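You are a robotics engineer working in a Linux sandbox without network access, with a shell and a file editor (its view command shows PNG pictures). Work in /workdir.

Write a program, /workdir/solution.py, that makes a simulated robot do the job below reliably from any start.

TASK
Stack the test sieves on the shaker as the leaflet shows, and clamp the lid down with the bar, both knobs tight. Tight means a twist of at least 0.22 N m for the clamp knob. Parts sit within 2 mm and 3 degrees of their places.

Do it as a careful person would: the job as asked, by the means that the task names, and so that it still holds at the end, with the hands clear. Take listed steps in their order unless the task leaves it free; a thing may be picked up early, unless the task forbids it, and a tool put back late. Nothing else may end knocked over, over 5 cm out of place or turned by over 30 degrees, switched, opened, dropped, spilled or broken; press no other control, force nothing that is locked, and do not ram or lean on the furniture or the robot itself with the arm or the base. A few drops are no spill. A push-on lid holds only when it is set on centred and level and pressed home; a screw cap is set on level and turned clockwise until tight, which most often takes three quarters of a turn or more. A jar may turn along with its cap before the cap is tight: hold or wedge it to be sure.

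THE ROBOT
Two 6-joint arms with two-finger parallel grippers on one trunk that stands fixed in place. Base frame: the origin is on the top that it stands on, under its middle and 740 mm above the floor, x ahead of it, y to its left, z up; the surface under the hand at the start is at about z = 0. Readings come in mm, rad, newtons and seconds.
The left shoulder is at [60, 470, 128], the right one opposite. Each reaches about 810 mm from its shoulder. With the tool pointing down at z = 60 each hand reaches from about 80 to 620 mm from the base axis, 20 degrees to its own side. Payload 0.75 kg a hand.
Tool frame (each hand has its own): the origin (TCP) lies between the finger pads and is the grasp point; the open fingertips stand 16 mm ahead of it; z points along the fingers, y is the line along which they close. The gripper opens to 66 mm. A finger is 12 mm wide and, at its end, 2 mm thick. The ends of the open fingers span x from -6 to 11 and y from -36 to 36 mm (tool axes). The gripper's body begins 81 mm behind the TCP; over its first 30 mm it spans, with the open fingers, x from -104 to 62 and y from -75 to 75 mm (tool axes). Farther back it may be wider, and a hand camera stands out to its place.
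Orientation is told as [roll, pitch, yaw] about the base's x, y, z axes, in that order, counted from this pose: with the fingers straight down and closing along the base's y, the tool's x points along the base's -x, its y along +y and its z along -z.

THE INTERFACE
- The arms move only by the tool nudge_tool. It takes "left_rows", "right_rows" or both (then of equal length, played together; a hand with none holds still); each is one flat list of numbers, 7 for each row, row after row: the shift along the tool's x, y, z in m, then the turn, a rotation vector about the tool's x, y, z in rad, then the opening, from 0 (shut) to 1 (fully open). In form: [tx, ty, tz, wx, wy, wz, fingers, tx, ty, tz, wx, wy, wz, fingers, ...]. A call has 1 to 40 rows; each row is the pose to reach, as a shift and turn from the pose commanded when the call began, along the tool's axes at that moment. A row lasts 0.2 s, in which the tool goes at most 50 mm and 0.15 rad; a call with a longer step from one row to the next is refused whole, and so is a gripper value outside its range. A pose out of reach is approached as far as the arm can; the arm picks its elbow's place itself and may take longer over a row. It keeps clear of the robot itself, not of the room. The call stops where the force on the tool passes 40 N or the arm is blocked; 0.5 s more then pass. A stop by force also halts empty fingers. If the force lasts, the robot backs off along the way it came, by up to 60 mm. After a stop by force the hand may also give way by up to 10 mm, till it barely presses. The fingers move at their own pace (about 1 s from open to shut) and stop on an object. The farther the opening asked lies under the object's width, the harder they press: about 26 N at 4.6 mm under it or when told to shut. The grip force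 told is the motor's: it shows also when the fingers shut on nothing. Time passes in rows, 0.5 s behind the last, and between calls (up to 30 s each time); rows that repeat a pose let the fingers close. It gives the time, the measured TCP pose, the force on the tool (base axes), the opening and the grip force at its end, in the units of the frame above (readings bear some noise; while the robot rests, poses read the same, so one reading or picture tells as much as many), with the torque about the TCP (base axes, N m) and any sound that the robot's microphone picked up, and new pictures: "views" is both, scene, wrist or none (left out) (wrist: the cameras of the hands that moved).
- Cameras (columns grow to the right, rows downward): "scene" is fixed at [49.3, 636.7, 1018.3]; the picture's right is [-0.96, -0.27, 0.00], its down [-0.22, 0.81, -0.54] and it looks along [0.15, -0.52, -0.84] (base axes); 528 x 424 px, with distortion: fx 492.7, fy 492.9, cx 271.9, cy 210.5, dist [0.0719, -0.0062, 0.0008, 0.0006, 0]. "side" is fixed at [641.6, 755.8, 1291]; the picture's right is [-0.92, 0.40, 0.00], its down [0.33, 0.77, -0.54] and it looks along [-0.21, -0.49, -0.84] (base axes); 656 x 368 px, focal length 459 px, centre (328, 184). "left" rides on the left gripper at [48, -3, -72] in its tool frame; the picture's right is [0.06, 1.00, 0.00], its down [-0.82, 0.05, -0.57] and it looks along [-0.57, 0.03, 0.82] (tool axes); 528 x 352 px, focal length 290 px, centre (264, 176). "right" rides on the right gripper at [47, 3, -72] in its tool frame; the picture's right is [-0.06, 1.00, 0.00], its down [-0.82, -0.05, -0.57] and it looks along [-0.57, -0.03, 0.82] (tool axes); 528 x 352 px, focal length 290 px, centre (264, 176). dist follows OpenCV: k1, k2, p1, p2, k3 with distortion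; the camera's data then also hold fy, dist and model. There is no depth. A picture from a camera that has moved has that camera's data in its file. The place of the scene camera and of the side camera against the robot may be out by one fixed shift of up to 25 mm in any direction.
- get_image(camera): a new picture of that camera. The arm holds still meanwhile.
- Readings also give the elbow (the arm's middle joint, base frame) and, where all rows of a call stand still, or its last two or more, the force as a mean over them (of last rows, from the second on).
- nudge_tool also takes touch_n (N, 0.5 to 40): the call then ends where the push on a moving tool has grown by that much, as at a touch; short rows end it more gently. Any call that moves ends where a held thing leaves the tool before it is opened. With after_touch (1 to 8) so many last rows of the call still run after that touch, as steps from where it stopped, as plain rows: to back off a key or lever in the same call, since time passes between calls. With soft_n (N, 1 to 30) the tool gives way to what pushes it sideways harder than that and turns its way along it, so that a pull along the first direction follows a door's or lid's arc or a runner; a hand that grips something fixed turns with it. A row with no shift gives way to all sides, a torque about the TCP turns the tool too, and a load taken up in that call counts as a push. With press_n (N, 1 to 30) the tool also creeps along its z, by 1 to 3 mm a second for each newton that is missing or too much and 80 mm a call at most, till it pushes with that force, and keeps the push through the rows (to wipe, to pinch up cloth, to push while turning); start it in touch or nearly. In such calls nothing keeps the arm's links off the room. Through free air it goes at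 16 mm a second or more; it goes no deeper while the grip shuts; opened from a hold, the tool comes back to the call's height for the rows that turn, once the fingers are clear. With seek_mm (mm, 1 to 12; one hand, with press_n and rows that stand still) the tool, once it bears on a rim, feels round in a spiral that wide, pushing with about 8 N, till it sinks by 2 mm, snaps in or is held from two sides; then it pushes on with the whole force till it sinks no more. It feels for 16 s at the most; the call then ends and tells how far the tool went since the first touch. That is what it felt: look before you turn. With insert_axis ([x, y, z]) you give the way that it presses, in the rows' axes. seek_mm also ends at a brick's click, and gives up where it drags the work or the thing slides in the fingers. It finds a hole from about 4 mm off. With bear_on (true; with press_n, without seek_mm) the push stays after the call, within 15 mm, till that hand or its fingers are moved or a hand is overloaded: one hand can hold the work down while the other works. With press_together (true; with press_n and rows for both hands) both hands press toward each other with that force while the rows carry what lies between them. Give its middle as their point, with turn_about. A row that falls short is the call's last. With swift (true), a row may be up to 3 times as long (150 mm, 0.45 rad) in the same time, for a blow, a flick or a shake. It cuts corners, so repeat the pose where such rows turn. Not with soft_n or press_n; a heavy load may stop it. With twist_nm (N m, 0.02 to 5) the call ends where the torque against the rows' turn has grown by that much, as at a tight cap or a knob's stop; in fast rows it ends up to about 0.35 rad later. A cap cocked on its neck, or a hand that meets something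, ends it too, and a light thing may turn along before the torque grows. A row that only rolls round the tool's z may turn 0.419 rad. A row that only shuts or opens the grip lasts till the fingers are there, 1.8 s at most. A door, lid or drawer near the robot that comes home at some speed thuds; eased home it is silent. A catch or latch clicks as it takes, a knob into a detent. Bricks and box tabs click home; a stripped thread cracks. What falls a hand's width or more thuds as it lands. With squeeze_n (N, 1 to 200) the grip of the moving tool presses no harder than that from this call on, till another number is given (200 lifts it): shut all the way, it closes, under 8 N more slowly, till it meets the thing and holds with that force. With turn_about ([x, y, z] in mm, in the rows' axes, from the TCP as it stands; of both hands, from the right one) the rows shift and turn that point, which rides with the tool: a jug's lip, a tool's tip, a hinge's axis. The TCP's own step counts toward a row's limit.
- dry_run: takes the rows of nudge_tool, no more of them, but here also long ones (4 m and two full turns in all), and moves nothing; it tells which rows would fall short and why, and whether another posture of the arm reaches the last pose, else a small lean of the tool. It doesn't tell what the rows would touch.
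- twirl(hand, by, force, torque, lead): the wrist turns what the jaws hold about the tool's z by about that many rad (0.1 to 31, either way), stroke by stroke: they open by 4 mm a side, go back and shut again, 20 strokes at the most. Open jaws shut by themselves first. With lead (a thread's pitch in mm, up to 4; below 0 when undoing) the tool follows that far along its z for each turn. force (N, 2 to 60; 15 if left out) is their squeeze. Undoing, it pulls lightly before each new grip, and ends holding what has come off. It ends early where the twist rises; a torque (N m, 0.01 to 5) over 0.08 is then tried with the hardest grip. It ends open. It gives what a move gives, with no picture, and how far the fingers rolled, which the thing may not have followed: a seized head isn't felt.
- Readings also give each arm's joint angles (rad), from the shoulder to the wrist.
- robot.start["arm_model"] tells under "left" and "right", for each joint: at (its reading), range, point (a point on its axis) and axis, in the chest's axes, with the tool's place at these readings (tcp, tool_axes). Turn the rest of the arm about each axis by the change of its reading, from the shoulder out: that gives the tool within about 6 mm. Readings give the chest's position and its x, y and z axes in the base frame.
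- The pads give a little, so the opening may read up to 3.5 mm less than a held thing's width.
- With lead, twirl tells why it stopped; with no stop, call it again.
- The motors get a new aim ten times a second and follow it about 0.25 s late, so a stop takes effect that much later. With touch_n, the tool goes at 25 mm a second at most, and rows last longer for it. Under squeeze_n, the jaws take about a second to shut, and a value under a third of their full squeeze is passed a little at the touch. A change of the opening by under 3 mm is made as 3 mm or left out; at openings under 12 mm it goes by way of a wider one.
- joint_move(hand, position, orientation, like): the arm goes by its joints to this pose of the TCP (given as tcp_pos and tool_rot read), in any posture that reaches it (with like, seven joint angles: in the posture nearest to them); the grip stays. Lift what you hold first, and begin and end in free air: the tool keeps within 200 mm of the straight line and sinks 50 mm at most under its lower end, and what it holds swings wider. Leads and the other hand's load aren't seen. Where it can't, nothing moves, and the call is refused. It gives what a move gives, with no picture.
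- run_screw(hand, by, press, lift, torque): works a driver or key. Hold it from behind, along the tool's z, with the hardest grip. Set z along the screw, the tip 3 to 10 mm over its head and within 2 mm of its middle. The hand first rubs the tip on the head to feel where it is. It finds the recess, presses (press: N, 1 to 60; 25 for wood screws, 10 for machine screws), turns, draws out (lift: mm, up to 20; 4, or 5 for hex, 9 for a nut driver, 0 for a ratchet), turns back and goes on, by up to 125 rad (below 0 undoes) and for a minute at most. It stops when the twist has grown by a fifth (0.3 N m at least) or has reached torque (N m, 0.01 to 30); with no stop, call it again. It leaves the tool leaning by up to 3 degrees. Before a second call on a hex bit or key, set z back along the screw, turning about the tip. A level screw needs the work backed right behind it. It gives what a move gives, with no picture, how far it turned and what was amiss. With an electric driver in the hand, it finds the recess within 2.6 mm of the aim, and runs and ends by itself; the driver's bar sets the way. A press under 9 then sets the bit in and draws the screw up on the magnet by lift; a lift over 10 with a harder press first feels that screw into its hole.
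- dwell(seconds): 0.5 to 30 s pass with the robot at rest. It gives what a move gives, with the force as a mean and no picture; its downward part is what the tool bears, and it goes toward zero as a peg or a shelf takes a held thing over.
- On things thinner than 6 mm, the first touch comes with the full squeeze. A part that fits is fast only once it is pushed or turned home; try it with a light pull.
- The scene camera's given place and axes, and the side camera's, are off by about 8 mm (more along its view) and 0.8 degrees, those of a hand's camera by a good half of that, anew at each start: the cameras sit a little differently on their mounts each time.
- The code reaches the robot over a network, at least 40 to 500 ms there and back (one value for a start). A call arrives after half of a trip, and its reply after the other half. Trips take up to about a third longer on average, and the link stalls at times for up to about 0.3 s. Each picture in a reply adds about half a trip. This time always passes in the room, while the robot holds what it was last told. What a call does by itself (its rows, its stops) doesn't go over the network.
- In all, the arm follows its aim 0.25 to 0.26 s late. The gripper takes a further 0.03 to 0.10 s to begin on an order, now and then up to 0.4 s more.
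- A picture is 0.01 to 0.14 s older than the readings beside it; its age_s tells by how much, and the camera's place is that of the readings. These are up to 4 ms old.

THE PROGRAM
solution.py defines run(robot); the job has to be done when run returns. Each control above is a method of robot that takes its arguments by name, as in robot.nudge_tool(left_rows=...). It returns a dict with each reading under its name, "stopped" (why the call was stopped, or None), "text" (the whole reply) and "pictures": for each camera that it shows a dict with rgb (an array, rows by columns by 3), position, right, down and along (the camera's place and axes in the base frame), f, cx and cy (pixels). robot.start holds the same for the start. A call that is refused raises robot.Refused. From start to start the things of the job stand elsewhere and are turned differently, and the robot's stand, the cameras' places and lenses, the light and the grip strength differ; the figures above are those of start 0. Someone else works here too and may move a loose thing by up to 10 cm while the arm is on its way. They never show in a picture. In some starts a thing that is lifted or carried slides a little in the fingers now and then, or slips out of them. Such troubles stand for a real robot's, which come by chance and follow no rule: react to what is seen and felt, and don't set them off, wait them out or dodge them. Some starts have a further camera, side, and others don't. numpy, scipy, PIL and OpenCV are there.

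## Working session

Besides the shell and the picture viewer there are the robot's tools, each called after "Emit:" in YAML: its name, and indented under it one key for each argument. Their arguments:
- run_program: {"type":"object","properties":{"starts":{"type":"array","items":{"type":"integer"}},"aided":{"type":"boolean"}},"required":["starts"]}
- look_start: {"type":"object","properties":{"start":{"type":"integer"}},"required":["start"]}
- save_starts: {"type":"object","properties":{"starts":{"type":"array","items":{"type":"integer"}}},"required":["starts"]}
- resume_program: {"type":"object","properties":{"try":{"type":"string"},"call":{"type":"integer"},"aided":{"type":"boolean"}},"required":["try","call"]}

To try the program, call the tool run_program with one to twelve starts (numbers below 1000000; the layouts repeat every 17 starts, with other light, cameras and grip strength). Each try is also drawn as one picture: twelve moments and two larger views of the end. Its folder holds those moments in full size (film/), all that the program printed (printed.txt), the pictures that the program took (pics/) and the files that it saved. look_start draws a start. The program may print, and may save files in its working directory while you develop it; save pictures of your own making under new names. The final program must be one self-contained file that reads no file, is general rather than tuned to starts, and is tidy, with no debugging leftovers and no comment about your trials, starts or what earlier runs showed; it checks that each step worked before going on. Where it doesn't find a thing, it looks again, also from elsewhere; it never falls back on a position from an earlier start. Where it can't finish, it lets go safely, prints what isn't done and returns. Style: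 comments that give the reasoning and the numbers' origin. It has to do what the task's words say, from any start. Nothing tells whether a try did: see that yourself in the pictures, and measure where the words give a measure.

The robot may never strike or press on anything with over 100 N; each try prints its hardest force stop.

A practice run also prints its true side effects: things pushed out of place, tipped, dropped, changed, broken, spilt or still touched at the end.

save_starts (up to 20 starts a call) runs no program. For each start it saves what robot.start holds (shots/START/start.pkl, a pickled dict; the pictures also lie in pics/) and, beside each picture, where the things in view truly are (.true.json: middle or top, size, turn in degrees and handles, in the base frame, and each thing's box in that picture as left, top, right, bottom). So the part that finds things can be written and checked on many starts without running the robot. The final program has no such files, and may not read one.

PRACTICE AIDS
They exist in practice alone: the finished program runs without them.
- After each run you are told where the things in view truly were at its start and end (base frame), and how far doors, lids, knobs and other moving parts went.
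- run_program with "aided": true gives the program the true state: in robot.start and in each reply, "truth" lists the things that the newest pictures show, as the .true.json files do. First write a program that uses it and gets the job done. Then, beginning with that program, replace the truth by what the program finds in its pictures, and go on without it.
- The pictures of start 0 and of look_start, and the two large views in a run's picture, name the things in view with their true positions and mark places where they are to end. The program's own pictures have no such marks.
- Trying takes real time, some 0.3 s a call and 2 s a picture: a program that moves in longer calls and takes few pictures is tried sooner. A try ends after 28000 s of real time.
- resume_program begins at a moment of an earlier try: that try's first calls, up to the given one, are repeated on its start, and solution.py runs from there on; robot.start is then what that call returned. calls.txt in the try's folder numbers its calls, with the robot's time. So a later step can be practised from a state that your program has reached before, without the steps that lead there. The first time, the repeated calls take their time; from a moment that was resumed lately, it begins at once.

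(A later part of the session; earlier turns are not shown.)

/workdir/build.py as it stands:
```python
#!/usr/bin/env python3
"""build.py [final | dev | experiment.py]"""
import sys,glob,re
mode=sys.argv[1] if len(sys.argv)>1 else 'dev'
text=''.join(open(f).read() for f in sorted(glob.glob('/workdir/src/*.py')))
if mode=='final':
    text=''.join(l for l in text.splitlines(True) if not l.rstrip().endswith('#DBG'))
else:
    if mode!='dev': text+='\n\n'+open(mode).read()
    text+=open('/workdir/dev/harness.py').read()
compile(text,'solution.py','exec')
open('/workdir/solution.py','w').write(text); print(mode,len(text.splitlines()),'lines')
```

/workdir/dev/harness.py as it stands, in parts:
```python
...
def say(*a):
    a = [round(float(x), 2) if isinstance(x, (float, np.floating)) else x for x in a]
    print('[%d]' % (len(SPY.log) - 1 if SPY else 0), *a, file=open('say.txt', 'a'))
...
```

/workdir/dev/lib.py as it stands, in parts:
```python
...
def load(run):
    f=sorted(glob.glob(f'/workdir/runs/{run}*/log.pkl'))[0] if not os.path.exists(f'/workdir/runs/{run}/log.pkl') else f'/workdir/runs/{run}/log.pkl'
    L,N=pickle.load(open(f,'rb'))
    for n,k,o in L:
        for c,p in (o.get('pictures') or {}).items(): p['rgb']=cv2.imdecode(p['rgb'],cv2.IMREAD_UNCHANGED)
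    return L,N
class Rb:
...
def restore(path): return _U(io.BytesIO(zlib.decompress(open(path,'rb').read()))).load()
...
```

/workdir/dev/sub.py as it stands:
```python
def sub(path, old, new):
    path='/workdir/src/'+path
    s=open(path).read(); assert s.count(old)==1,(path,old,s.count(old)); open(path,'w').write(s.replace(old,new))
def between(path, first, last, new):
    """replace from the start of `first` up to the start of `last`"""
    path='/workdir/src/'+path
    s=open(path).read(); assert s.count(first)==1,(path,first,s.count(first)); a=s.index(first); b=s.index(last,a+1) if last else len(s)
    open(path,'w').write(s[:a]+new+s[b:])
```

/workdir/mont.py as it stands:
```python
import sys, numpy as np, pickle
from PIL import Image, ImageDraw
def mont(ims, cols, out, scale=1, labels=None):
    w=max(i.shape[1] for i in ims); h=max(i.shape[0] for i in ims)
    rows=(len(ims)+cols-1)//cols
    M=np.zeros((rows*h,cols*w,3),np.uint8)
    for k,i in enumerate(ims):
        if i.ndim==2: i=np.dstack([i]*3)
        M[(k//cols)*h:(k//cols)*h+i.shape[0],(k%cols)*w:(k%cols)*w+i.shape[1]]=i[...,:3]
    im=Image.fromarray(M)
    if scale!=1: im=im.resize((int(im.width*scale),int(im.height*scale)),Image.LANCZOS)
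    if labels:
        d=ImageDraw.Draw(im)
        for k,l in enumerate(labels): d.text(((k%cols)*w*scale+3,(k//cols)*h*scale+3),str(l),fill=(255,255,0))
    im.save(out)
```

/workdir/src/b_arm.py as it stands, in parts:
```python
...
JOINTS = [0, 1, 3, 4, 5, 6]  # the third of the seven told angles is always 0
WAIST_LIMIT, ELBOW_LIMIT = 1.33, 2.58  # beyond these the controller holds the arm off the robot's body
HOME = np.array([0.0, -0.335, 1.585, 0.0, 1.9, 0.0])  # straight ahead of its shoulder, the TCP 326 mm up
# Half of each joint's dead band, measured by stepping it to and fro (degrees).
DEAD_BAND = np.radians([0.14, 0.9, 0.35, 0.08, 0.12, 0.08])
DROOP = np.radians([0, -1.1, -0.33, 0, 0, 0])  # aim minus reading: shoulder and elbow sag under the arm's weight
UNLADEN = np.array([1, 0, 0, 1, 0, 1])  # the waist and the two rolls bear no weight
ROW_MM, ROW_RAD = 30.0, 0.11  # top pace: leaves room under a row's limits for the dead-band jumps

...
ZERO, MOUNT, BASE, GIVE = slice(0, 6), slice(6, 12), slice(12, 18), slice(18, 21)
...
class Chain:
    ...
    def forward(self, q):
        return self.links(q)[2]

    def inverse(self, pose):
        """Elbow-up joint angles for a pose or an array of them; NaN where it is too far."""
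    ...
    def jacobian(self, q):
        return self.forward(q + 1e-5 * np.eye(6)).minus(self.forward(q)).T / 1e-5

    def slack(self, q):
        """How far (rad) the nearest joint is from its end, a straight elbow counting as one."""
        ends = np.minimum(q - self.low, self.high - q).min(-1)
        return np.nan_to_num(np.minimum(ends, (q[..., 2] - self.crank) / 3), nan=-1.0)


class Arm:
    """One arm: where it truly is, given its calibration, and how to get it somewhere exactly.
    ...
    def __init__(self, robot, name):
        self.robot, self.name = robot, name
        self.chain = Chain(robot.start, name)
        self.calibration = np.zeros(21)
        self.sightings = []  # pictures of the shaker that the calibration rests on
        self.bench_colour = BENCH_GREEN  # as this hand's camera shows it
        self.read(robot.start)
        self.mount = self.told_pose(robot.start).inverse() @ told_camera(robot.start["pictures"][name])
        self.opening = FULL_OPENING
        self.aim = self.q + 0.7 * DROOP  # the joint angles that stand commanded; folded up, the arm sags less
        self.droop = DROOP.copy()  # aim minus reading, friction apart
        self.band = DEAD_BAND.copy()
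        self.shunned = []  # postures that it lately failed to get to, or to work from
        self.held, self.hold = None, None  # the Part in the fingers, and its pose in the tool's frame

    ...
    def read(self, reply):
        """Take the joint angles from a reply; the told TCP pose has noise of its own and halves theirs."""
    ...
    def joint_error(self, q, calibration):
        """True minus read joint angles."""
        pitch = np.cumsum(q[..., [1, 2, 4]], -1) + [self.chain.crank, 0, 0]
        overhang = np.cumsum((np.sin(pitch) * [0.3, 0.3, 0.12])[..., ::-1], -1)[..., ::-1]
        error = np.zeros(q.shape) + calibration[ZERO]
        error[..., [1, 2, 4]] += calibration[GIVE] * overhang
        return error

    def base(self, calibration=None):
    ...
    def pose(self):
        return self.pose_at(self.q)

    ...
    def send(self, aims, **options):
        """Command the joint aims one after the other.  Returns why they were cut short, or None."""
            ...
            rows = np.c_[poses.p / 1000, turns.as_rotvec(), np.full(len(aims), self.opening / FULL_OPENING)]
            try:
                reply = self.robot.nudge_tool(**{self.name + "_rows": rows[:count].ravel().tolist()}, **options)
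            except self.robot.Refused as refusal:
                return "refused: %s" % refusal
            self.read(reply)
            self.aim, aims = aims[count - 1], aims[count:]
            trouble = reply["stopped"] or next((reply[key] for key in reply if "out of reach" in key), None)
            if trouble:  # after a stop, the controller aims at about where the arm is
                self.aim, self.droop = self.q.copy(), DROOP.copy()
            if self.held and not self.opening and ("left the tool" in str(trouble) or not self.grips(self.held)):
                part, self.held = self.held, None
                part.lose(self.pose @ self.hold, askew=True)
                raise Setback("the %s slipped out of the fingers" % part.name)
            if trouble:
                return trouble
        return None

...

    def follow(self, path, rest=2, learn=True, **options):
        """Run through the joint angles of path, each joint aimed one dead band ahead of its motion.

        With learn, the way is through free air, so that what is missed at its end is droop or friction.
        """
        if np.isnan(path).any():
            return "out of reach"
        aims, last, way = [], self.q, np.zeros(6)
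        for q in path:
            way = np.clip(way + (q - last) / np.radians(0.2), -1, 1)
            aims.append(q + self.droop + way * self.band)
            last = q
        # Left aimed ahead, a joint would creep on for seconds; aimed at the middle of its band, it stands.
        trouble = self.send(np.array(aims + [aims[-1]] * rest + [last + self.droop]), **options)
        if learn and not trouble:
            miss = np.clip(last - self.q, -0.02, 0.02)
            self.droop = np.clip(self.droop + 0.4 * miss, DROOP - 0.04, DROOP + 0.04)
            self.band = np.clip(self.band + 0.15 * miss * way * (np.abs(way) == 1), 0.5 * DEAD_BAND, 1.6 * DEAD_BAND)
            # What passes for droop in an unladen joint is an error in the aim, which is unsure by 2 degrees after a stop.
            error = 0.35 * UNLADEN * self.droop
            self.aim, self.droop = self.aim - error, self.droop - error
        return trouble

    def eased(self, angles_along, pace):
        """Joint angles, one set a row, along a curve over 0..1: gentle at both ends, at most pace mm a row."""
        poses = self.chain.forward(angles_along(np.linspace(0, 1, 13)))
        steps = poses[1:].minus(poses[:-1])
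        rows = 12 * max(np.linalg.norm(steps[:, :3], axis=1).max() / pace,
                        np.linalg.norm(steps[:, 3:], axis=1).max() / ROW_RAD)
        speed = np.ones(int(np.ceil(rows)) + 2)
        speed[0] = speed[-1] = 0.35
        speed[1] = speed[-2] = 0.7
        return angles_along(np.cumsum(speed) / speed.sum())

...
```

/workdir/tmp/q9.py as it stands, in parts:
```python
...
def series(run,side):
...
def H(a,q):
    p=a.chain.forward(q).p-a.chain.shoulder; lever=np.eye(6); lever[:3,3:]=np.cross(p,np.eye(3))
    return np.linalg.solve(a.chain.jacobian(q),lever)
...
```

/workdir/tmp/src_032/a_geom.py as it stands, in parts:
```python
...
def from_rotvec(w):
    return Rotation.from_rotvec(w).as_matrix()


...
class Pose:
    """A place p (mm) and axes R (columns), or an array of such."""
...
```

```bash
cd /workdir; cat > tmp/q10.py <<'E'
exec(open('/workdir/tmp/q9.py').read().split("W=1/")[0])
if not os.path.exists('tmp/q10.pkl'):
  D=[]
  for run in ['032_start46','032_start47','032_start48','032_start49','032_start50','032_start54','028_start41','028_start44']:
    for side in ('left','right'):
        a,S=series(run,side); R=[]
        for i,push,way,q,dq,w in S:
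            pitch=np.cumsum(q[[1,2,4]])+[a.chain.crank,0,0]; oh=np.cumsum((np.sin(pitch)*[.3,.3,.12])[::-1])[::-1]
            R.append((push-q,way,way*dq>np.radians(0.4),oh,H(a,q),a.chain.jacobian(q),q,dq))
        D.append(R)
  pickle.dump(D,open('tmp/q10.pkl','wb'))
D=pickle.load(open('tmp/q10.pkl','rb')); r=np.radians
def sim(model,g,gain=0.4,kf=None):
    out=[]
    for R in D:
        E=np.zeros(6); off=np.zeros(6)
        if kf: Hi=np.linalg.inv(R[0][4]); P=Hi@np.diag(r([.1,.4,.3,.1,.1,.1])**2)@Hi.T
        for z,way,moved,oh,h,J,q,dq in R:
            if model: droop=r([0,.23-3.35*oh[0],-.19-.6*oh[1],0,0,0]); band=r([.14,.24+1.8*oh[0],.42,.12,.16,.13])
            else: droop=DROOP; band=DEAD_BAND
            miss=(z+h@E-droop-way*band-off)*moved
            if moved[1] and moved[2]: out.append(np.r_[np.abs(dq)[:5].max(),q[2],(J@miss)[:3],np.degrees(miss)])
            off=off+gain*np.clip(miss,-.02,.02)
            leak=np.array(g)*off
            if kf: K=P@h.T@np.linalg.inv(h@P@h.T+kf*np.diag(r([.1,.2,.22,.15,.18,.16])**2)); leak=h@K@off; P=P-K@h@P
            E=E-np.linalg.solve(h,leak); off=off-leak
    o=np.array(out); L=o[:,0]>0.2; F=(o[:,1]<1.0)
    f=lambda m:1.48*np.median(np.c_[np.hypot(o[m,2],o[m,3]),np.abs(o[m,4])],0)
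    return 'long',f(L),'far',f(F),'short',f(~L),'z95',np.percentile(np.abs(o[F,4]),95).round(1),'joints',1.48*np.median(np.abs(o[L,5:]),0)
print('now  ',*sim(0,0.35*UNLADEN))
for gain in (0.4,0.25):
  for g in (0,0.35*UNLADEN,0.05,0.1,0.2,0.35): print('model',gain,np.max(g),np.min(g),*sim(1,g,gain))
  print('kf',*sim(1,0,gain,kf=1))
E
python tmp/q10.py
```

```text
now   long [1.89 2.97] far [1.58 4.36] short [1.09 2.26] z95 10.5 joints [0.12 0.48 0.28 0.13 0.23 0.17]
model 0.4 0 0 long [1.49 1.38] far [1.28 2.19] short [1.03 1.39] z95 5.8 joints [0.13 0.23 0.3  0.15 0.21 0.16]
model 0.4 0.35 0.0 long [1.49 1.34] far [1.26 2.16] short [1.06 1.33] z95 6.0 joints [0.12 0.23 0.3  0.14 0.22 0.16]
model 0.4 0.05 0.05 long [1.42 1.33] far [1.27 2.16] short [1.03 1.34] z95 6.0 joints [0.11 0.22 0.29 0.13 0.21 0.15]
model 0.4 0.1 0.1 long [1.42 1.34] far [1.29 2.17] short [1.03 1.34] z95 6.1 joints [0.11 0.22 0.29 0.13 0.21 0.15]
model 0.4 0.2 0.2 long [1.43 1.33] far [1.26 2.15] short [1.02 1.33] z95 6.3 joints [0.11 0.22 0.29 0.14 0.2  0.15]
model 0.4 0.35 0.35 long [1.41 1.3 ] far [1.25 2.19] short [1.03 1.35] z95 6.3 joints [0.12 0.22 0.27 0.14 0.2  0.16]
kf long [1.39 1.33] far [1.27 2.19] short [1.03 1.37] z95 5.8 joints [0.1  0.21 0.28 0.13 0.2  0.15]
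model 0.25 0 0 long [1.39 1.29] far [1.27 2.21] short [1.04 1.38] z95 5.9 joints [0.12 0.22 0.27 0.15 0.2  0.16]
model 0.25 0.35 0.0 long [1.44 1.3 ] far [1.33 2.04] short [1.05 1.34] z95 6.0 joints [0.12 0.23 0.29 0.14 0.21 0.16]
model 0.25 0.05 0.05 long [1.36 1.26] far [1.27 2.2 ] short [1.03 1.32] z95 6.2 joints [0.11 0.21 0.28 0.13 0.2  0.15]
model 0.25 0.1 0.1 long [1.36 1.25] far [1.28 2.19] short [1.02 1.32] z95 6.3 joints [0.11 0.22 0.28 0.13 0.2  0.14]
model 0.25 0.2 0.2 long [1.34 1.25] far [1.29 2.19] short [1.01 1.32] z95 6.4 joints [0.1  0.22 0.28 0.13 0.2  0.15]
model 0.25 0.35 0.35 long [1.36 1.23] far [1.28 2.16] short [1.02 1.31] z95 6.4 joints [0.1  0.22 0.27 0.13 0.2  0.15]
kf long [1.34 1.28] far [1.23 2.21] short [1.03 1.38] z95 6.0 joints [0.11 0.22 0.26 0.13 0.19 0.14]
```

```bash
cd /workdir; cat > tmp/ed.py <<'E'
exec(open('/workdir/dev/sub.py').read())
s=open('/workdir/src/b_arm.py').read()
i=s.index("# Half of each joint's dead band"); j=s.index("ROW_MM, ROW_RAD")
s=s[:i]+'''# Fitted to aims and readings, each joint's degrees, and its degrees more per metre of overhang.
DROOP = np.radians([[0, 0.23, -0.19, 0, 0, 0], [0, -3.35, -0.6, 0, 0, 0]])  # aim minus reading, friction apart
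DEAD_BAND = np.radians([[0.14, 0.24, 0.42, 0.12, 0.16, 0.13], [0, 1.8, 0, 0, 0, 0]])  # friction, to either side
'''+s[j:]
open('/workdir/src/b_arm.py','w').write(s)
sub('b_arm.py','''    def slack(self, q):
''','''    def overhang(self, q):
        """How far (m) the tool stands out from each joint that bears weight: shoulder, elbow and wrist."""
        pitch = np.cumsum(q[..., PITCHES], -1) + [self.crank, 0, 0]
        return np.cumsum((np.sin(pitch) * [0.3, 0.3, 0.12])[..., ::-1], -1)[..., ::-1] @ np.eye(6)[PITCHES]

    def slack(self, q):
''')
sub('b_arm.py','''WAIST_LIMIT, ELBOW_LIMIT =''','''PITCHES = [1, 2, 4]  # of the six that are left
WAIST_LIMIT, ELBOW_LIMIT =''')
sub('b_arm.py','''        pitch = np.cumsum(q[..., [1, 2, 4]], -1) + [self.chain.crank, 0, 0]
        overhang = np.cumsum((np.sin(pitch) * [0.3, 0.3, 0.12])[..., ::-1], -1)[..., ::-1]
        error = np.zeros(q.shape) + calibration[ZERO]
        error[..., [1, 2, 4]] += calibration[GIVE] * overhang
        return error
''','''        return calibration[ZERO] + calibration[GIVE] @ np.eye(6)[PITCHES] * self.chain.overhang(q)
''')
between('b_arm.py',"        self.aim = self.q + 0.7 * DROOP","        self.band = DEAD_BAND.copy()\n",'''        self.bias = np.zeros(6)  # what the joints lately missed their places by
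        self.aim = self.aim_for(self.q)  # the joint angles that stand commanded
''') if 0 else None
s=open('/workdir/src/b_arm.py').read()
i=s.index("        self.aim = self.q + 0.7 * DROOP"); j=s.index("        self.shunned = []")
s=s[:i]+'''        self.bias = np.zeros(6)  # added to the aims, for what the joints have lately missed
        self.aim = self.aim_for(self.q)  # the joint angles that stand commanded
'''+s[j:]
i=s.index("    def follow(self"); j=s.index("    def eased(self")
s=s[:i]+'''    def aim_for(self, q, way=0):
        """What has to be commanded for the joints to get to q, each moving this way (-1 to 1)."""
        weights = np.array([np.ones(6), self.chain.overhang(q)])
        return q + self.bias + (weights * (DROOP + way * DEAD_BAND)).sum(0)

    def follow(self, path, rest=2, learn=True, **options):
        """Run through the joint angles of path, each joint aimed one dead band ahead of its motion.

        With learn, the way is through free air, so that what is missed at its end is droop or friction.
        """
        if np.isnan(path).any():
            return "out of reach"
        aims, last, way = [], self.q, np.zeros(6)
        for q in path:
            way = np.clip(way + (q - last) / np.radians(0.2), -1, 1)
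            aims.append(self.aim_for(q, way))
            last = q
        # Left aimed ahead, a joint would creep on for seconds; aimed at the middle of its band, it stands.
        trouble = self.send(np.array(aims + [aims[-1]] * rest + [self.aim_for(last)]), **options)
        if learn and not trouble:
            self.bias += 0.4 * np.clip(last - self.q, -0.02, 0.02)
            # Rows are relative, so a bias that lasts means that something else stands commanded than was thought.
            self.aim, self.bias = self.aim - 0.25 * self.bias, 0.75 * self.bias
        return trouble

'''+s[j:]
s=s.replace('''            if trouble:  # after a stop, the controller aims at about where the arm is
                self.aim, self.droop = self.q.copy(), DROOP.copy()
''','''            if trouble:  # after a stop, the controller aims at where the arm is, give or take 2 degrees
                self.aim, self.bias = self.q.copy(), np.zeros(6)
''')
open('/workdir/src/b_arm.py','w').write(s)
E
python tmp/ed.py; grep -n "droop\|\.band\|UNLADEN\|DEAD_BAND\|DROOP" src/*.py; cat > tmp/t1.py <<'E'
exec(open('/workdir/dev/lib.py').read())
L,N=load('032_start48'); a=Arm(Rb(L[0][2]),'left'); q=np.random.rand(3,4,6); c=np.random.rand(21)*.01
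pitch = np.cumsum(q[..., [1, 2, 4]], -1) + [a.chain.crank, 0, 0]
overhang = np.cumsum((np.sin(pitch) * [0.3, 0.3, 0.12])[..., ::-1], -1)[..., ::-1]
error = np.zeros(q.shape) + c[ZERO]; error[..., [1, 2, 4]] += c[GIVE] * overhang
print(np.abs(error-a.joint_error(q,c)).max(), np.degrees(a.aim-a.q), np.degrees(a.aim_for(a.q,np.ones(6))-a.aim))
E
python tmp/t1.py; ./build.py dev
```

```text
src/b_arm.py:10:DROOP = np.radians([[0, 0.23, -0.19, 0, 0, 0], [0, -3.35, -0.6, 0, 0, 0]])  # aim minus reading, friction apart
src/b_arm.py:11:DEAD_BAND = np.radians([[0.14, 0.24, 0.42, 0.12, 0.16, 0.13], [0, 1.8, 0, 0, 0, 0]])  # friction, to either side
src/b_arm.py:181:        return q + self.bias + (weights * (DROOP + way * DEAD_BAND)).sum(0)
src/b_arm.py:186:        With learn, the way is through free air, so that what is missed at its end is droop or friction.
0.0 [ 0.   -1.24 -0.35  0.    0.    0.  ] [0.14 1.03 0.42 0.12 0.16 0.13]
dev 2108 lines
```

Emit:
run_program:
  starts: [65,51,52,53,55,56]

```text
start 65: the program ran to its end; ended at 1592 s after 607 calls; force stops 1, the hardest at 40 N; side effects: none; picture: runs/035_start65/film.png
truly, at the start (base frame, mm): sieve pan middle [379.0, -224.0, 14.0], turned -93.0 degrees; test sieve middle [188.0, 160.0, 14.0], turned 155.0 degrees; test sieve middle [144.0, -145.0, 14.0], turned -122.0 degrees; test sieve middle [422.0, 275.0, 14.0], turned -171.0 degrees; test sieve middle [265.0, -160.0, 14.0], turned -98.0 degrees; test sieve middle [263.0, 447.0, 14.0], turned 162.0 degrees; test sieve middle [291.0, 281.0, 14.0], turned -77.0 degrees; sieve lid middle [223.0, -417.0, 13.0], turned 57.0 degrees; clamp bar middle [512.0, -353.0, 6.0], turned 161.0 degrees; clamp knob middle [510.0,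 324.0, 10.0], turned -67.0 degrees; clamp knob middle [97.0, 187.0, 10.0], turned 6.0 degrees; bar rest middle [463.0, -230.0, 7.0], turned -90.0 degrees; leaflet middle [617.0, -35.0, 133.0], turned -92.0 degrees
truly, at the end (base frame, mm): sieve pan middle [328.0, 21.0, 56.0], turned 26.0 degrees; test sieve middle [328.0, 20.0, 76.0], turned 25.0 degrees; test sieve middle [328.0, 20.0, 96.0], turned 69.0 degrees; test sieve middle [328.0, 19.0, 116.0], turned -21.0 degrees; test sieve middle [328.0, 20.0, 136.0], turned -19.0 degrees; test sieve middle [328.0, 20.0, 156.0], turned -126.0 degrees; test sieve middle [328.0, 20.0, 176.0], turned 103.0 degrees; sieve lid middle [328.0, 20.0, 195.0], turned -103.0 degrees; clamp bar middle [327.0, 21.0, 214.0], turned 90.0 degrees; clamp knob middle [328.0, 98.0, 230.0], turned 33.0 degrees; clamp knob middle [328.0, -58.0, 230.0], turned -35.0 degrees; bar rest middle [463.0, -230.0, 7.0], turned -90.0 degrees; sealed pellet jar middle [658.0, -540.0, 63.0], turned -85.0 degrees
the knob can't be lined up as it is held; trying again
The sieves are stacked and the lid is clamped.

start 51: the program ran to its end; ended at 1490 s after 612 calls; force stops 0; side effects: none; picture: runs/035_start51/film.png
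truly, at the start (base frame, mm): sieve pan middle [235.0, -206.0, 14.0], turned 29.0 degrees; test sieve middle [119.0, 222.0, 14.0], turned -82.0 degrees; test sieve middle [91.0, -292.0, 14.0], turned -44.0 degrees; test sieve middle [502.0, 436.0, 14.0], turned 64.0 degrees; test sieve middle [120.0, -79.0, 14.0], turned 91.0 degrees; test sieve middle [331.0, 388.0, 14.0], turned 166.0 degrees; test sieve middle [486.0, -55.0, 14.0], turned -175.0 degrees; sieve lid middle [444.0, -384.0, 13.0], turned -140.0 degrees; clamp bar middle [428.0, -215.0, 20.0], turned -105.0 degrees; clamp knob middle [460.0, 38.0, 10.0], turned 22.0 degrees; clamp knob middle [289.0, 201.0, 10.0], turned -38.0 degrees; bar rest middle [428.0, -215.0, 7.0], turned -105.0 degrees
truly, at the end (base frame, mm): sieve pan middle [328.0, 20.0, 56.0], turned -131.0 degrees; test sieve middle [328.0, 20.0, 76.0], turned 106.0 degrees; test sieve middle [328.0, 20.0, 96.0], turned 114.0 degrees; test sieve middle [328.0, 20.0, 116.0], turned 152.0 degrees; test sieve middle [328.0, 20.0, 136.0], turned -61.0 degrees; test sieve middle [329.0, 20.0, 156.0], turned -104.0 degrees; test sieve middle [328.0, 21.0, 176.0], turned 166.0 degrees; sieve lid middle [328.0, 20.0, 195.0], turned 71.0 degrees; clamp bar middle [328.0, 21.0, 214.0], turned 90.0 degrees; clamp knob middle [328.0, -58.0, 230.0], turned 11.0 degrees; clamp knob middle [328.0, 98.0, 230.0], turned -149.0 degrees; bar rest middle [428.0, -215.0, 7.0], turned -105.0 degrees; sealed pellet jar middle [658.0, -540.0, 63.0], turned -85.0 degrees
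The sieves are stacked and the lid is clamped.

start 52: the program ran to its end; ended at 1633 s after 640 calls; force stops 1, the hardest at 40 N; side effects: none; picture: runs/035_start52/film.png
truly, at the start (base frame, mm): sieve pan middle [364.0, -228.0, 14.0], turned 112.0 degrees; test sieve middle [133.0, 39.0, 14.0], turned -24.0 degrees; test sieve middle [188.0, -386.0, 14.0], turned 77.0 degrees; test sieve middle [336.0, 156.0, 14.0], turned -78.0 degrees; test sieve middle [225.0, -200.0, 14.0], turned 28.0 degrees; test sieve middle [137.0, 248.0, 14.0], turned -87.0 degrees; test sieve middle [497.0, 276.0, 14.0], turned 157.0 degrees; sieve lid middle [349.0, -358.0, 13.0], turned 102.0 degrees; clamp bar middle [511.0, -361.0, 6.0], turned -179.0 degrees; clamp knob middle [346.0, 322.0, 10.0], turned -22.0 degrees; clamp knob middle [266.0, 324.0, 10.0], turned 86.0 degrees; bar rest middle [463.0, -280.0, 7.0], turned -90.0 degrees
truly, at the end (base frame, mm): sieve pan middle [328.0, -29.0, 56.0], turned -127.0 degrees; test sieve middle [328.0, -30.0, 76.0], turned -5.0 degrees; test sieve middle [328.0, -30.0, 96.0], turned 24.0 degrees; test sieve middle [327.0, -30.0, 116.0], turned 46.0 degrees; test sieve middle [327.0, -30.0, 136.0], turned -115.0 degrees; test sieve middle [328.0, -30.0, 156.0], turned 51.0 degrees; test sieve middle [328.0, -30.0, 176.0], turned -144.0 degrees; sieve lid middle [328.0, -30.0, 195.0], turned -59.0 degrees; clamp bar middle [328.0, -29.0, 214.0], turned -90.0 degrees; clamp knob middle [328.0, -108.0, 230.0], turned -35.0 degrees; clamp knob middle [328.0, 48.0, 230.0], turned -154.0 degrees; bar rest middle [463.0, -280.0, 7.0], turned -90.0 degrees
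The sieves are stacked and the lid is clamped.

start 53: the program ran to its end; ended at 1676 s after 659 calls; force stops 1, the hardest at 40 N; side effects: none; picture: runs/035_start53/film.png
truly, at the start (base frame, mm): sieve pan middle [449.0, 21.0, 14.0], turned 161.0 degrees; test sieve middle [302.0, 279.0, 14.0], turned 101.0 degrees; test sieve middle [180.0, -358.0, 14.0], turned -108.0 degrees; test sieve middle [458.0, 207.0, 14.0], turned 101.0 degrees; test sieve middle [152.0, -218.0, 14.0], turned -154.0 degrees; test sieve middle [195.0, 87.0, 14.0], turned 102.0 degrees; test sieve middle [104.0, 293.0, 14.0], turned -173.0 degrees; sieve lid middle [120.0, -30.0, 13.0], turned -156.0 degrees; clamp bar middle [344.0, -368.0, 6.0], turned -72.0 degrees; clamp knob middle [212.0, 391.0, 10.0], turned 74.0 degrees; clamp knob middle [420.0, 433.0, 10.0], turned -52.0 degrees; bar rest middle [463.0, -230.0, 7.0], turned -90.0 degrees; leaflet middle [645.0, -77.0, 133.0], turned -83.0 degrees
truly, at the end (base frame, mm): sieve pan middle [328.0, 21.0, 56.0], turned -118.0 degrees; test sieve middle [328.0, 22.0, 76.0], turned -47.0 degrees; test sieve middle [328.0, 21.0, 96.0], turned 42.0 degrees; test sieve middle [328.0, 20.0, 116.0], turned 31.0 degrees; test sieve middle [328.0, 20.0, 136.0], turned 25.0 degrees; test sieve middle [328.0, 20.0, 156.0], turned 144.0 degrees; test sieve middle [328.0, 20.0, 176.0], turned -4.0 degrees; sieve lid middle [327.0, 20.0, 195.0], turned 135.0 degrees; clamp bar middle [327.0, 20.0, 214.0], turned 90.0 degrees; clamp knob middle [328.0, -58.0, 230.0], turned 165.0 degrees; clamp knob middle [328.0, 98.0, 230.0], turned 4.0 degrees; bar rest middle [463.0, -230.0, 7.0], turned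 -90.0 degrees; sealed pellet jar middle [658.0, -540.0, 63.0], turned -85.0 degrees
the green sieve is not where it was; trying again
The sieves are stacked and the lid is clamped.

start 55: the program ran to its end; ended at 1623 s after 670 calls; force stops 0; side effects: none; picture: runs/035_start55/film.png
truly, at the start (base frame, mm): sieve pan middle [337.0, -286.0, 14.0], turned -18.0 degrees; test sieve middle [212.0, -231.0, 14.0], turned -34.0 degrees; test sieve middle [246.0, -419.0, 14.0], turned 56.0 degrees; test sieve middle [412.0, 279.0, 14.0], turned 84.0 degrees; test sieve middle [153.0, 18.0, 14.0], turned 163.0 degrees; test sieve middle [275.0, 331.0, 14.0], turned -90.0 degrees; test sieve middle [401.0, 133.0, 14.0], turned 176.0 degrees; sieve lid middle [360.0, -455.0, 13.0], turned 176.0 degrees; clamp bar middle [563.0, -397.0, 8.0], turned -13.0 degrees; clamp knob middle [547.0, 240.0, 10.0], turned 179.0 degrees; clamp knob middle [476.0, -44.0, 10.0], turned 6.0 degrees; bar rest middle [476.0, -389.0, 7.0], turned -70.0 degrees
truly, at the end (base frame, mm): sieve pan middle [329.0, -80.0, 56.0], turned 118.0 degrees; test sieve middle [329.0, -80.0, 76.0], turned -13.0 degrees; test sieve middle [328.0, -80.0, 96.0], turned -123.0 degrees; test sieve middle [328.0, -80.0, 116.0], turned -65.0 degrees; test sieve middle [328.0, -80.0, 136.0], turned -98.0 degrees; test sieve middle [328.0, -80.0, 156.0], turned 80.0 degrees; test sieve middle [327.0, -80.0, 176.0], turned -132.0 degrees; sieve lid middle [327.0, -80.0, 195.0], turned 76.0 degrees; clamp bar middle [327.0, -81.0, 214.0], turned 90.0 degrees; clamp knob middle [328.0, -2.0, 230.0], turned 149.0 degrees; clamp knob middle [328.0, -158.0, 230.0], turned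 -26.0 degrees; bar rest middle [476.0, -389.0, 7.0], turned -70.0 degrees
the pan is not where it was; trying again
The sieves are stacked and the lid is clamped.

start 56: the program ran to its end; ended at 1645 s after 654 calls; force stops 3, the hardest at 40 N; side effects: none; picture: runs/035_start56/film.png
truly, at the start (base frame, mm): sieve pan middle [300.0, -192.0, 14.0], turned 175.0 degrees; test sieve middle [516.0, 377.0, 14.0], turned -177.0 degrees; test sieve middle [217.0, -325.0, 14.0], turned -49.0 degrees; test sieve middle [406.0, 437.0, 14.0], turned 100.0 degrees; test sieve middle [178.0, -172.0, 14.0], turned 138.0 degrees; test sieve middle [132.0, 322.0, 14.0], turned -166.0 degrees; test sieve middle [178.0, 5.0, 14.0], turned 59.0 degrees; sieve lid middle [369.0, -381.0, 13.0], turned 50.0 degrees; clamp bar middle [483.0, -35.0, 6.0], turned 102.0 degrees; clamp knob middle [448.0, 266.0, 10.0], turned -166.0 degrees; clamp knob middle [251.0, 406.0, 10.0], turned -25.0 degrees; bar rest middle [463.0, -230.0, 7.0], turned -90.0 degrees; leaflet middle [645.0, -64.0, 133.0], turned -88.0 degrees
truly, at the end (base frame, mm): sieve pan middle [327.0, 20.0, 56.0], turned 17.0 degrees; test sieve middle [327.0, 19.0, 76.0], turned 82.0 degrees; test sieve middle [328.0, 19.0, 96.0], turned 100.0 degrees; test sieve middle [328.0, 20.0, 116.0], turned -161.0 degrees; test sieve middle [328.0, 20.0, 136.0], turned -30.0 degrees; test sieve middle [328.0, 20.0, 156.0], turned 24.0 degrees; test sieve middle [328.0, 21.0, 176.0], turned -8.0 degrees; sieve lid middle [328.0, 21.0, 195.0], turned -101.0 degrees; clamp bar middle [328.0, 20.0, 214.0], turned 89.0 degrees; clamp knob middle [328.0, -58.0, 230.0], turned -128.0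 degrees; clamp knob middle [328.0, 98.0, 230.0], turned 64.0 degrees; bar rest middle [463.0, -230.0, 7.0], turned -90.0 degrees; sealed pellet jar middle [658.0, -540.0, 63.0], turned -85.0 degrees
The sieves are stacked and the lid is clamped.
```

```bash
cd /workdir; for s in 65 52 53 56; do echo == $s; grep -v "share.*iv" runs/035_start$s/say.txt | grep -B6 -A4 "!!.*force\|lined up" | grep -v stroke | cut -c1-200; done; cat > tmp/q11.py <<'E'
import sys,re,glob,numpy as np
np.set_printoptions(precision=2,suppress=True,linewidth=200)
for pre in sys.argv[1:]:
    over=[];down=[];n=[];skirt=[]
    for f in sorted(glob.glob(f'runs/{pre}*/say.txt')):
        last=0
        for l in open(f):
            m=re.match(r'\[(\d+)\]\s+(\w+)',l)
            if not m: continue
            v=lambda s:[float(x) for x in re.findall(r'-?\d+\.?\d*',s)]
            if m[2]=='hold': last=int(m[1])
            if m[2]=='over': over.append(v(l.split('over')[1])); n.append(int(m[1])-last); first=True
            if m[2]=='down' and first: down.append(v(l.split('down')[1])); first=False
            if m[2]=='skirt': skirt.append(v(l.split('skirt')[1]))
    over,down,skirt=map(np.array,(over,down,skirt))
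    print(pre,len(over),'tries',np.mean(n),np.bincount(n),'over',np.percentile(np.hypot(*over[:,:2].T),[50,90,100]),'down',np.percentile(np.hypot(*down[:,:2].T),[50,90,100]),'skirt',np.percentile(np.hypot(*skirt[:,:2].T),[50,90,100]),np.percentile(skirt[:,3],[50,90,100]))
E
python tmp/q11.py 032 035
```

```text
== 65
[407]    width 33.9 33.1
[409]   hold  [67. 68.] w 33.9 [-0.54 -0.24  0.82 -0.03 -0.22  0.17] share 0.9
[409]   bring 9.96 [ 1.17  0.53  0.81 -0.2   1.31  0.25]
[409]    route 18 [[-225, 168, 70], [-205, -8, 98], [-16, -27, 293], [-3, -74, 269]]
[413]   hold  [65. 65.] w 33.9 [ 0.18 -0.02  0.04 -0.   -0.15  0.03] share 0.91
[415]     over [ 0.2   0.37  9.03  0.06 -0.05  0.08]
[416]    !! nudge_tool stopped in row 10 (left hand): the force on the tool passed its limit at 40 N (the readings are from after the stop); the commanded pose is now the measured one []
[416]     down [-0.28  0.21  2.4  -0.56 -0.13  0.01]
[418]    pulled [0. 0. 0.] [-0.3   1.15 10.4 ] rise 13.97
[419]   hold SLID [50. 66.] w 33.9 [-0.38 -0.01  0.78  0.07 -4.68 -0.27] share 0.93
[422]     over [ 0.44 -0.22  8.53  0.08 -0.1   0.03]
[423]     down [-0.71  0.74  4.31 -0.64 -0.15  0.08]
[425]    pulled [0. 0. 0.] [1.28 1.36 3.16] rise 14.44
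[426]   hold SLID [52. 66.] w 33.9 [ 0.11 -0.01  0.08 -0.02 -4.41  0.09] share 0.91
[426]     over [  0.02   3.96  17.32  -5.06  -2.92 -29.84]
[426] SETBACK the knob can't be lined up as it is held
[426]   bring 5.01 [ 1.23  0.36  1.84  0.14  0.63 -0.54]
[426]    route 18 [[0, -71, 272], [-34, -75, 277], [-112, -113, 193], [-122, -71, 57], [-125, 4, 42]]
[432]     over [ 0.03  0.39  8.86  0.21 -0.08  0.26]
[433]     down [ 0.11  0.31 -2.28  0.02 -0.05 -0.2 ]
== 52
[320]     down [ 0.01 -0.36  2.4  -0.57 -0.25  0.29]
[322]    pulled [0. 0. 0.] [ 0.55 -1.01  0.7 ] rise 0.2
[325] checkpoint knob on 325
[325] STROKE left 44 tilt 0.0 [ 1.03  0.59  0.66 -0.05  1.87  2.7 ] [ 1.03  0.59  0.66 -0.05  1.87 -2.68]
[351]    !! nudge_tool stopped in row 21 (left hand): the force on the tool passed its limit at 40 N (the readings are from after the stop); the commanded pose is now the measured one []
[380]    twists [ 0.   -0.01  0.1   0.08  0.06  0.08 -0.    0.   -0.05 -0.    0.    0.06  0.1 ]
== 53
[458]     down [ 0.44  0.13  2.52 -0.37 -0.23 -0.09]
[460]    pulled [0. 0. 0.] [ 0.77 -0.38  0.09] rise 0.1
[463] checkpoint knob on 463
[463] STROKE right 43 tilt 0.0 [ 0.99  0.55  0.72 -0.01  1.9  -2.58] [ 0.99  0.55  0.72 -0.01  1.9   2.67]
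[465]    route 18 [[-27, -489, 326], [12, -111, 288], [0, -78, 268]]
[483]    !! nudge_tool stopped in row 16 (right hand): the force on the tool passed its limit at 40 N (the readings are from after the stop); the commanded pose is now the measured one []
[512]    twists [ 0.    0.13  0.06  0.07 -0.02  0.07  0.04  0.06  0.01  0.09  0.11  0.09  0.01]
== 56
[516]    !! nudge_tool stopped in row 5 (right hand): the force on the tool passed its limit at 40 N (the readings are from after the stop); the commanded pose is now the measured one []
[518]    !! nudge_tool stopped in row 3 (right hand): the force on the tool passed its limit at 40 N (the readings are from after the stop); the commanded pose is now the measured one []
[520]    !! nudge_tool stopped in row 5 (right hand): the force on the tool passed its limit at 40 N (the readings are from after the stop); the commanded pose is now the measured one []
[547]    twists [ 0.    0.    0.04 -0.01  0.05 -0.06  0.07  0.05  0.05  0.09  0.01  0.03  0.05]
[552]    !! nudge_tool stopped in row 3 (right hand): the torque grew by the amount asked; the commanded pose is now the measured one []
[576]    twists [0.   0.17 0.15 0.19 0.27 0.23 0.29 0.35 0.41 0.41 0.48]
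032 77 tries 3.155844155844156 [ 1 17 14 17  9  6 12  0  0  1] over [0.37 0.69 3.64] down [0.54 1.4  4.94] skirt [0.71 1.26 1.8 ] [0.97 1.76 3.92]
035 72 tries 3.361111111111111 [ 1 13 16  9  9 10 14] over [0.35 0.54 3.96] down [0.62 1.15 2.2 ] skirt [0.75 1.44 2.21] [0.98 2.13 7.03]
```

```bash
cd /workdir; grep -v "share.*iv" runs/035_start56/say.txt | awk -F'[][]' '$2>=470 && $2<=560' | cut -c1-150; cat > tmp/q8.py <<'E'
exec(open('/workdir/dev/lib.py').read())
import sys
run,side,lo,hi=sys.argv[1],sys.argv[2],int(sys.argv[3]),int(sys.argv[4])
L,N=load(run); job=restore(sorted(glob.glob(f'runs/{run}/ckpt_*.z'))[-1]); a=job.arms[side=='right']
for i in range(lo,hi):
    n,k,o=L[i]
    if side+'_rows' in k:
        a.read(o); print(i,len(k[side+'_rows'])//7,a.pose.p,np.degrees(a.q).round(1),'F',o[side+'_force'],'T',o[side+'_ft_torque'],'w',o[side+'_width'],(o['stopped'] or '')[:20])
E
python tmp/q8.py 035_start56 right 505 526
```

```text
[474]    stroke 10.75 None 34.6 [ 0.15  0.54 -2.37] 0.0
[482]    stroke 16.12 None 34.4 [ 0.15 -0.16 -1.32] 0.1
[490]    stroke 21.5 None 34.4 [ 0.2  -0.21 -0.05] 0.05
[497]    stroke 26.88 None 34.4 [0.23 0.07 0.08] 0.05
[504]    stroke 32.25 None 34.4 [ 0.51  0.31 -1.52] 0.03
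[512]    stroke 37.62 None 34.4 [0.3  1.23 3.69] 0.07
[516]    !! nudge_tool stopped in row 5 (right hand): the force on the tool passed its limit at 40 N (the readings are from after the stop); the comma
[518]    !! nudge_tool stopped in row 3 (right hand): the force on the tool passed its limit at 40 N (the readings are from after the stop); the comma
[518]    stroke 37.75 stopped in row 3 (ri 32.2 [22.69  2.2  -7.91] -0.08
[520]    !! nudge_tool stopped in row 5 (right hand): the force on the tool passed its limit at 40 N (the readings are from after the stop); the comma
[547]    twists [ 0.    0.    0.04 -0.01  0.05 -0.06  0.07  0.05  0.05  0.09  0.01  0.03  0.05]
[552]    !! nudge_tool stopped in row 3 (right hand): the torque grew by the amount asked; the commanded pose is now the measured one []
[552]    stroke 38.0 stopped in row 3 (ri 35.5 [ 0.2  -0.03  0.42] -0.2
505 3 [  0.5  -77.82 241.45] [ 55.9  29.9  44.    2.6 106.1 154.2] F [2.4, 3.8, 1.0] T [0.01, -0.08, -0.02] w 56.4 
506 22 [  0.35 -78.17 247.28] [ 55.9  29.9  42.8   2.5 106.9  -3.2] F [1.1, 1.1, 4.0] T [-0.28, 0.29, 0.01] w 56.4 
507 24 [ -0.2  -77.93 246.22] [  55.9   29.9   42.9    2.7  106.9 -153.3] F [5.2, 8.8, 8.0] T [-0.4, 0.13, -0.03] w 56.4 
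508 6 [ -0.12 -77.71 239.23] [  55.9   29.9   44.3    2.7  106.  -153.7] F [-3.1, -5.2, -4.5] T [0.0, -0.08, -0.05] w 56.4 
509 6 [  0.16 -77.46 244.46] [  55.9   29.9   43.2    2.7  106.6 -153.7] F [5.1, 7.2, 5.9] T [-0.25, 0.21, 0.04] w 56.4 
510 3 [ -0.02 -77.99 246.54] [  55.9   30.1   42.5    2.7  107.2 -153.8] F [-15.6, -21.8, -10.9] T [0.52, -0.14, 0.02] w 35.2 
511 22 [ -0.52 -78.68 247.11] [ 56.   29.1  44.1   2.5 106.    3.9] F [5.0, 6.9, 1.1] T [0.13, -0.22, 0.03] w 34.5 
512 24 [  0.3  -76.77 246.69] [ 56.   29.5  43.6   2.5 105.9 154.2] F [-11.4, -17.2, -8.3] T [0.46, -0.28, 0.07] w 34.4 
513 3 [  0.2  -77.53 246.73] [ 56.   29.5  43.5   2.5 106.2 154.6] F [-3.0, -4.2, -3.0] T [0.39, -0.19, 0.07] w 56.4 
514 22 [  0.39 -78.26 236.54] [ 55.9  30.6  43.7   2.7 106.8  -2.9] F [-11.4, -16.3, -10.0] T [0.35, -0.24, -0.05] w 56.4 
515 24 [ 27.63 -87.33 235.31] [  53.6   30.8   43.6    0.3  104.6 -149.4] F [9.6, -5.4, -18.7] T [-0.21, -0.23, -1.1] w 57.1 
516 9 [ 28.16 -86.36 235.41] [  53.6   30.9   43.5    0.3  104.4 -149.4] F [7.1, 9.7, 7.0] T [-0.39, 0.2, -0.04] w 56.5 stopped in row 5 (ri
517 3 [ 24.59 -77.64 234.87] [  54.3   31.    43.4    0.9  103.1 -147.8] F [-4.2, 3.2, -10.8] T [-0.24, -0.02, -0.55] w 35.8 
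518 24 [ 22.69 -75.8  235.1 ] [  54.5   30.9   43.4    1.1  102.9 -145.7] F [6.9, 11.1, 8.2] T [-0.39, 0.18, -0.08] w 32.2 stopped in row 3 (ri
519 3 [ 26.51 -79.53 235.3 ] [  54.1   30.9   43.4    0.5  103.2 -145.7] F [-2.3, -6.2, -3.9] T [0.17, -0.25, -0.05] w 56.0 
520 5 [ 28.13 -86.71 237.18] [  53.6   30.8   43.2    0.3  104.6 -149.8] F [6.3, 8.9, 6.6] T [-0.32, 0.12, -0.06] w 56.2 stopped in row 5 (ri
521 9 [ -1.79 -80.25 253.1 ] [  56.    28.6   43.8    2.5  106.4 -153.6] F [5.6, 8.3, 3.0] T [-0.24, 0.24, 0.07] w 56.1 
522 7 [ -0.87 -79.04 251.14] [  56.    29.3   43.     2.5  106.8 -153.6] F [7.3, 10.9, 7.7] T [-0.35, 0.16, 0.04] w 56.1 
523 3 [ -1.   -78.93 251.17] [  56.    29.3   43.     2.5  106.8 -153.6] F [-3.8, -5.1, -0.8] T [0.21, -0.15, 0.0] w 34.8 
524 3 [ -1.03 -78.87 250.92] [  56.    29.2   43.1    2.6  106.7 -151.5] F [-7.9, -8.3, -3.1] T [0.05, -0.46, 0.0] w 34.8 
```

```bash
cd /workdir; cat > tmp/q12.py <<'E'
exec(open('/workdir/dev/lib.py').read())
def H(a,q):
    p=a.chain.forward(q).p-a.chain.shoulder; lever=np.eye(6); lever[:3,3:]=np.cross(p,np.eye(3))
    return np.linalg.solve(a.chain.jacobian(q),lever)
def series(run,side):
    L,N=pickle.load(open(glob.glob(f'runs/{run}*/log.pkl')[0],'rb'))
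    a=Arm(Rb(L[0][2]),side); aim=a.aim.copy(); out=[]; q=a.q.copy()
    for i,(n,k,o) in enumerate(L):
        if n!='nudge_tool' or side+'_rows' not in k: continue
        r=np.array(k[side+'_rows']).reshape(-1,7)
        A=a.chain.inverse(a.chain.forward(aim)@Pose(r[:,:3]*1000,from_rotvec(r[:,3:6]))); aim=A[-1]
        a.read(o)
        if o['stopped'] or any('out of reach' in x for x in o) or np.isnan(aim).any() or 'twist_nm' in k: break
        if len(r)>4 and len(r)<40:
            oh=a.chain.overhang(a.q); band=DEAD_BAND[0]+oh*DEAD_BAND[1]
            out.append((A[-2]-a.q-DROOP[0]-oh*DROOP[1],(A[-2]-A[-1])/band,a.q-q,a.q.copy(),H(a,a.q),band,len(r)))
        q=a.q.copy()
    return out
W=1/np.radians([0.1,0.2,0.2,0.1,0.15,0.1]); R=[]
for run in sorted(glob.glob('runs/035_*')):
  for side in ('left','right'):
    S=series(os.path.basename(run),side)
    z,way,dq,q,h,band,n=map(np.array,zip(*S))
    m=(np.abs(way)>.8)&(dq*way>np.radians(1))
    A=(h*W[:,None])[m]; b=((z-way*band)*W)[m]
    E=least_squares(lambda x:A@x-b,np.zeros(6),loss='soft_l1').x
    R.append((z-h@E,way,dq,q,band,n))
z,way,dq,q,band,n=[np.concatenate(x) for x in zip(*R)]
pickle.dump((z,way,dq,q,band,n),open('tmp/q12.pkl','wb'))
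d=np.degrees
for j in range(6):
    print('joint',j)
    for far in (0,1):
      row=[]
      for lo,hi in ((-.1,.1),(.1,.3),(.3,.6),(.6,1.2),(1.2,3),(3,10),(10,200)):
        s=np.sign(way[:,j]); m=(np.abs(way[:,j])>.7)&(d(dq[:,j])*s>lo)&(d(dq[:,j])*s<hi)&((q[:,2]<1.1)==far)
        v=d(z[m,j]*s[m]); row.append('%5.2f±%.2f(%3d)'%(np.median(v),1.48*np.median(np.abs(v-np.median(v))),m.sum()) if m.sum()>3 else ' '*15)
      print('  far' if far else ' near',*row,'band',d(band[(q[:,2]<1.1)==far,j].mean()).round(2))
m=(np.abs(way[:,2])>.7)&(dq[:,2]*way[:,2]>np.radians(.3)); r=d(z-way*band)
for far in (0,1):
    k=m&((q[:,2]<1.1)==far); print(np.corrcoef(np.c_[r[k,2],r[k,1],r[k,4],way[k,1],way[k,4]].T)[0], r[k,2].std())
E
python tmp/q12.py
```

```text
joint 0
 near  0.25±0.12( 20)  0.15±0.06( 46)  0.10±0.14( 19)  0.10±0.09( 27)  0.13±0.10( 45)  0.15±0.09(125)  0.14±0.11(243) band 0.14
  far                  0.16±0.04( 10)  0.10±0.05(  6)  0.15±0.10( 15)  0.13±0.08( 35)  0.16±0.11( 82)  0.16±0.09( 76) band 0.14
joint 1
 near  1.13±0.16( 24)  1.12±0.19( 25)  1.11±0.31( 43)  0.98±0.18( 48)  1.02±0.23(111)  0.94±0.24(247)  0.79±0.28(241) band 0.96
  far  1.29±0.28( 29)  1.19±0.31( 23)  1.14±0.19( 41)  1.06±0.31( 68)  1.14±0.24( 74)  1.12±0.26( 90)  1.09±0.27( 76) band 1.14
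joint 2
 near  0.52±0.20( 17)  0.55±0.23( 27)  0.41±0.21( 50)  0.35±0.25( 61)  0.41±0.20(164)  0.41±0.20(209)  0.39±0.19(289) band 0.42
  far  0.61±0.29( 13)  0.63±0.24( 18)  0.45±0.29( 34)  0.22±0.23( 27)  0.43±0.29( 77)  0.36±0.31(119)  0.38±0.38(139) band 0.42
joint 3
 near  0.26±0.18( 34)  0.14±0.12( 66)  0.09±0.14(108)  0.07±0.12( 79)  0.14±0.16( 97)  0.14±0.13(135)  0.19±0.16(153) band 0.12
  far  0.28±0.13( 17)  0.14±0.16( 39)  0.05±0.13( 34)  0.06±0.11( 40)  0.08±0.12( 40)  0.10±0.14( 54)  0.15±0.15( 62) band 0.12
joint 4
 near  0.28±0.13( 15)  0.17±0.12( 37)  0.10±0.18( 34)  0.17±0.25( 47)  0.17±0.16(109)  0.20±0.14(321)  0.21±0.18(231) band 0.16
  far  0.42±0.14( 15)  0.37±0.26( 25)  0.11±0.17( 26)  0.14±0.24( 22)  0.17±0.20( 86)  0.16±0.23(149)  0.09±0.23( 88) band 0.16
joint 5
 near  0.29±0.15( 34)  0.21±0.13( 39)  0.10±0.15( 58)  0.11±0.17( 69)  0.14±0.16(117)  0.14±0.15( 91)  0.15±0.16(326) band 0.13
  far  0.31±0.10( 22)  0.17±0.12( 27)  0.13±0.18( 29)  0.13±0.11( 24)  0.15±0.12( 51)  0.13±0.14( 53)  0.16±0.17(153) band 0.13
[ 1.   -0.45 -0.65  0.04 -0.09] 0.2272005416293322
[ 1.   -0.43 -0.85  0.16  0.04] 0.4123278241189227
```

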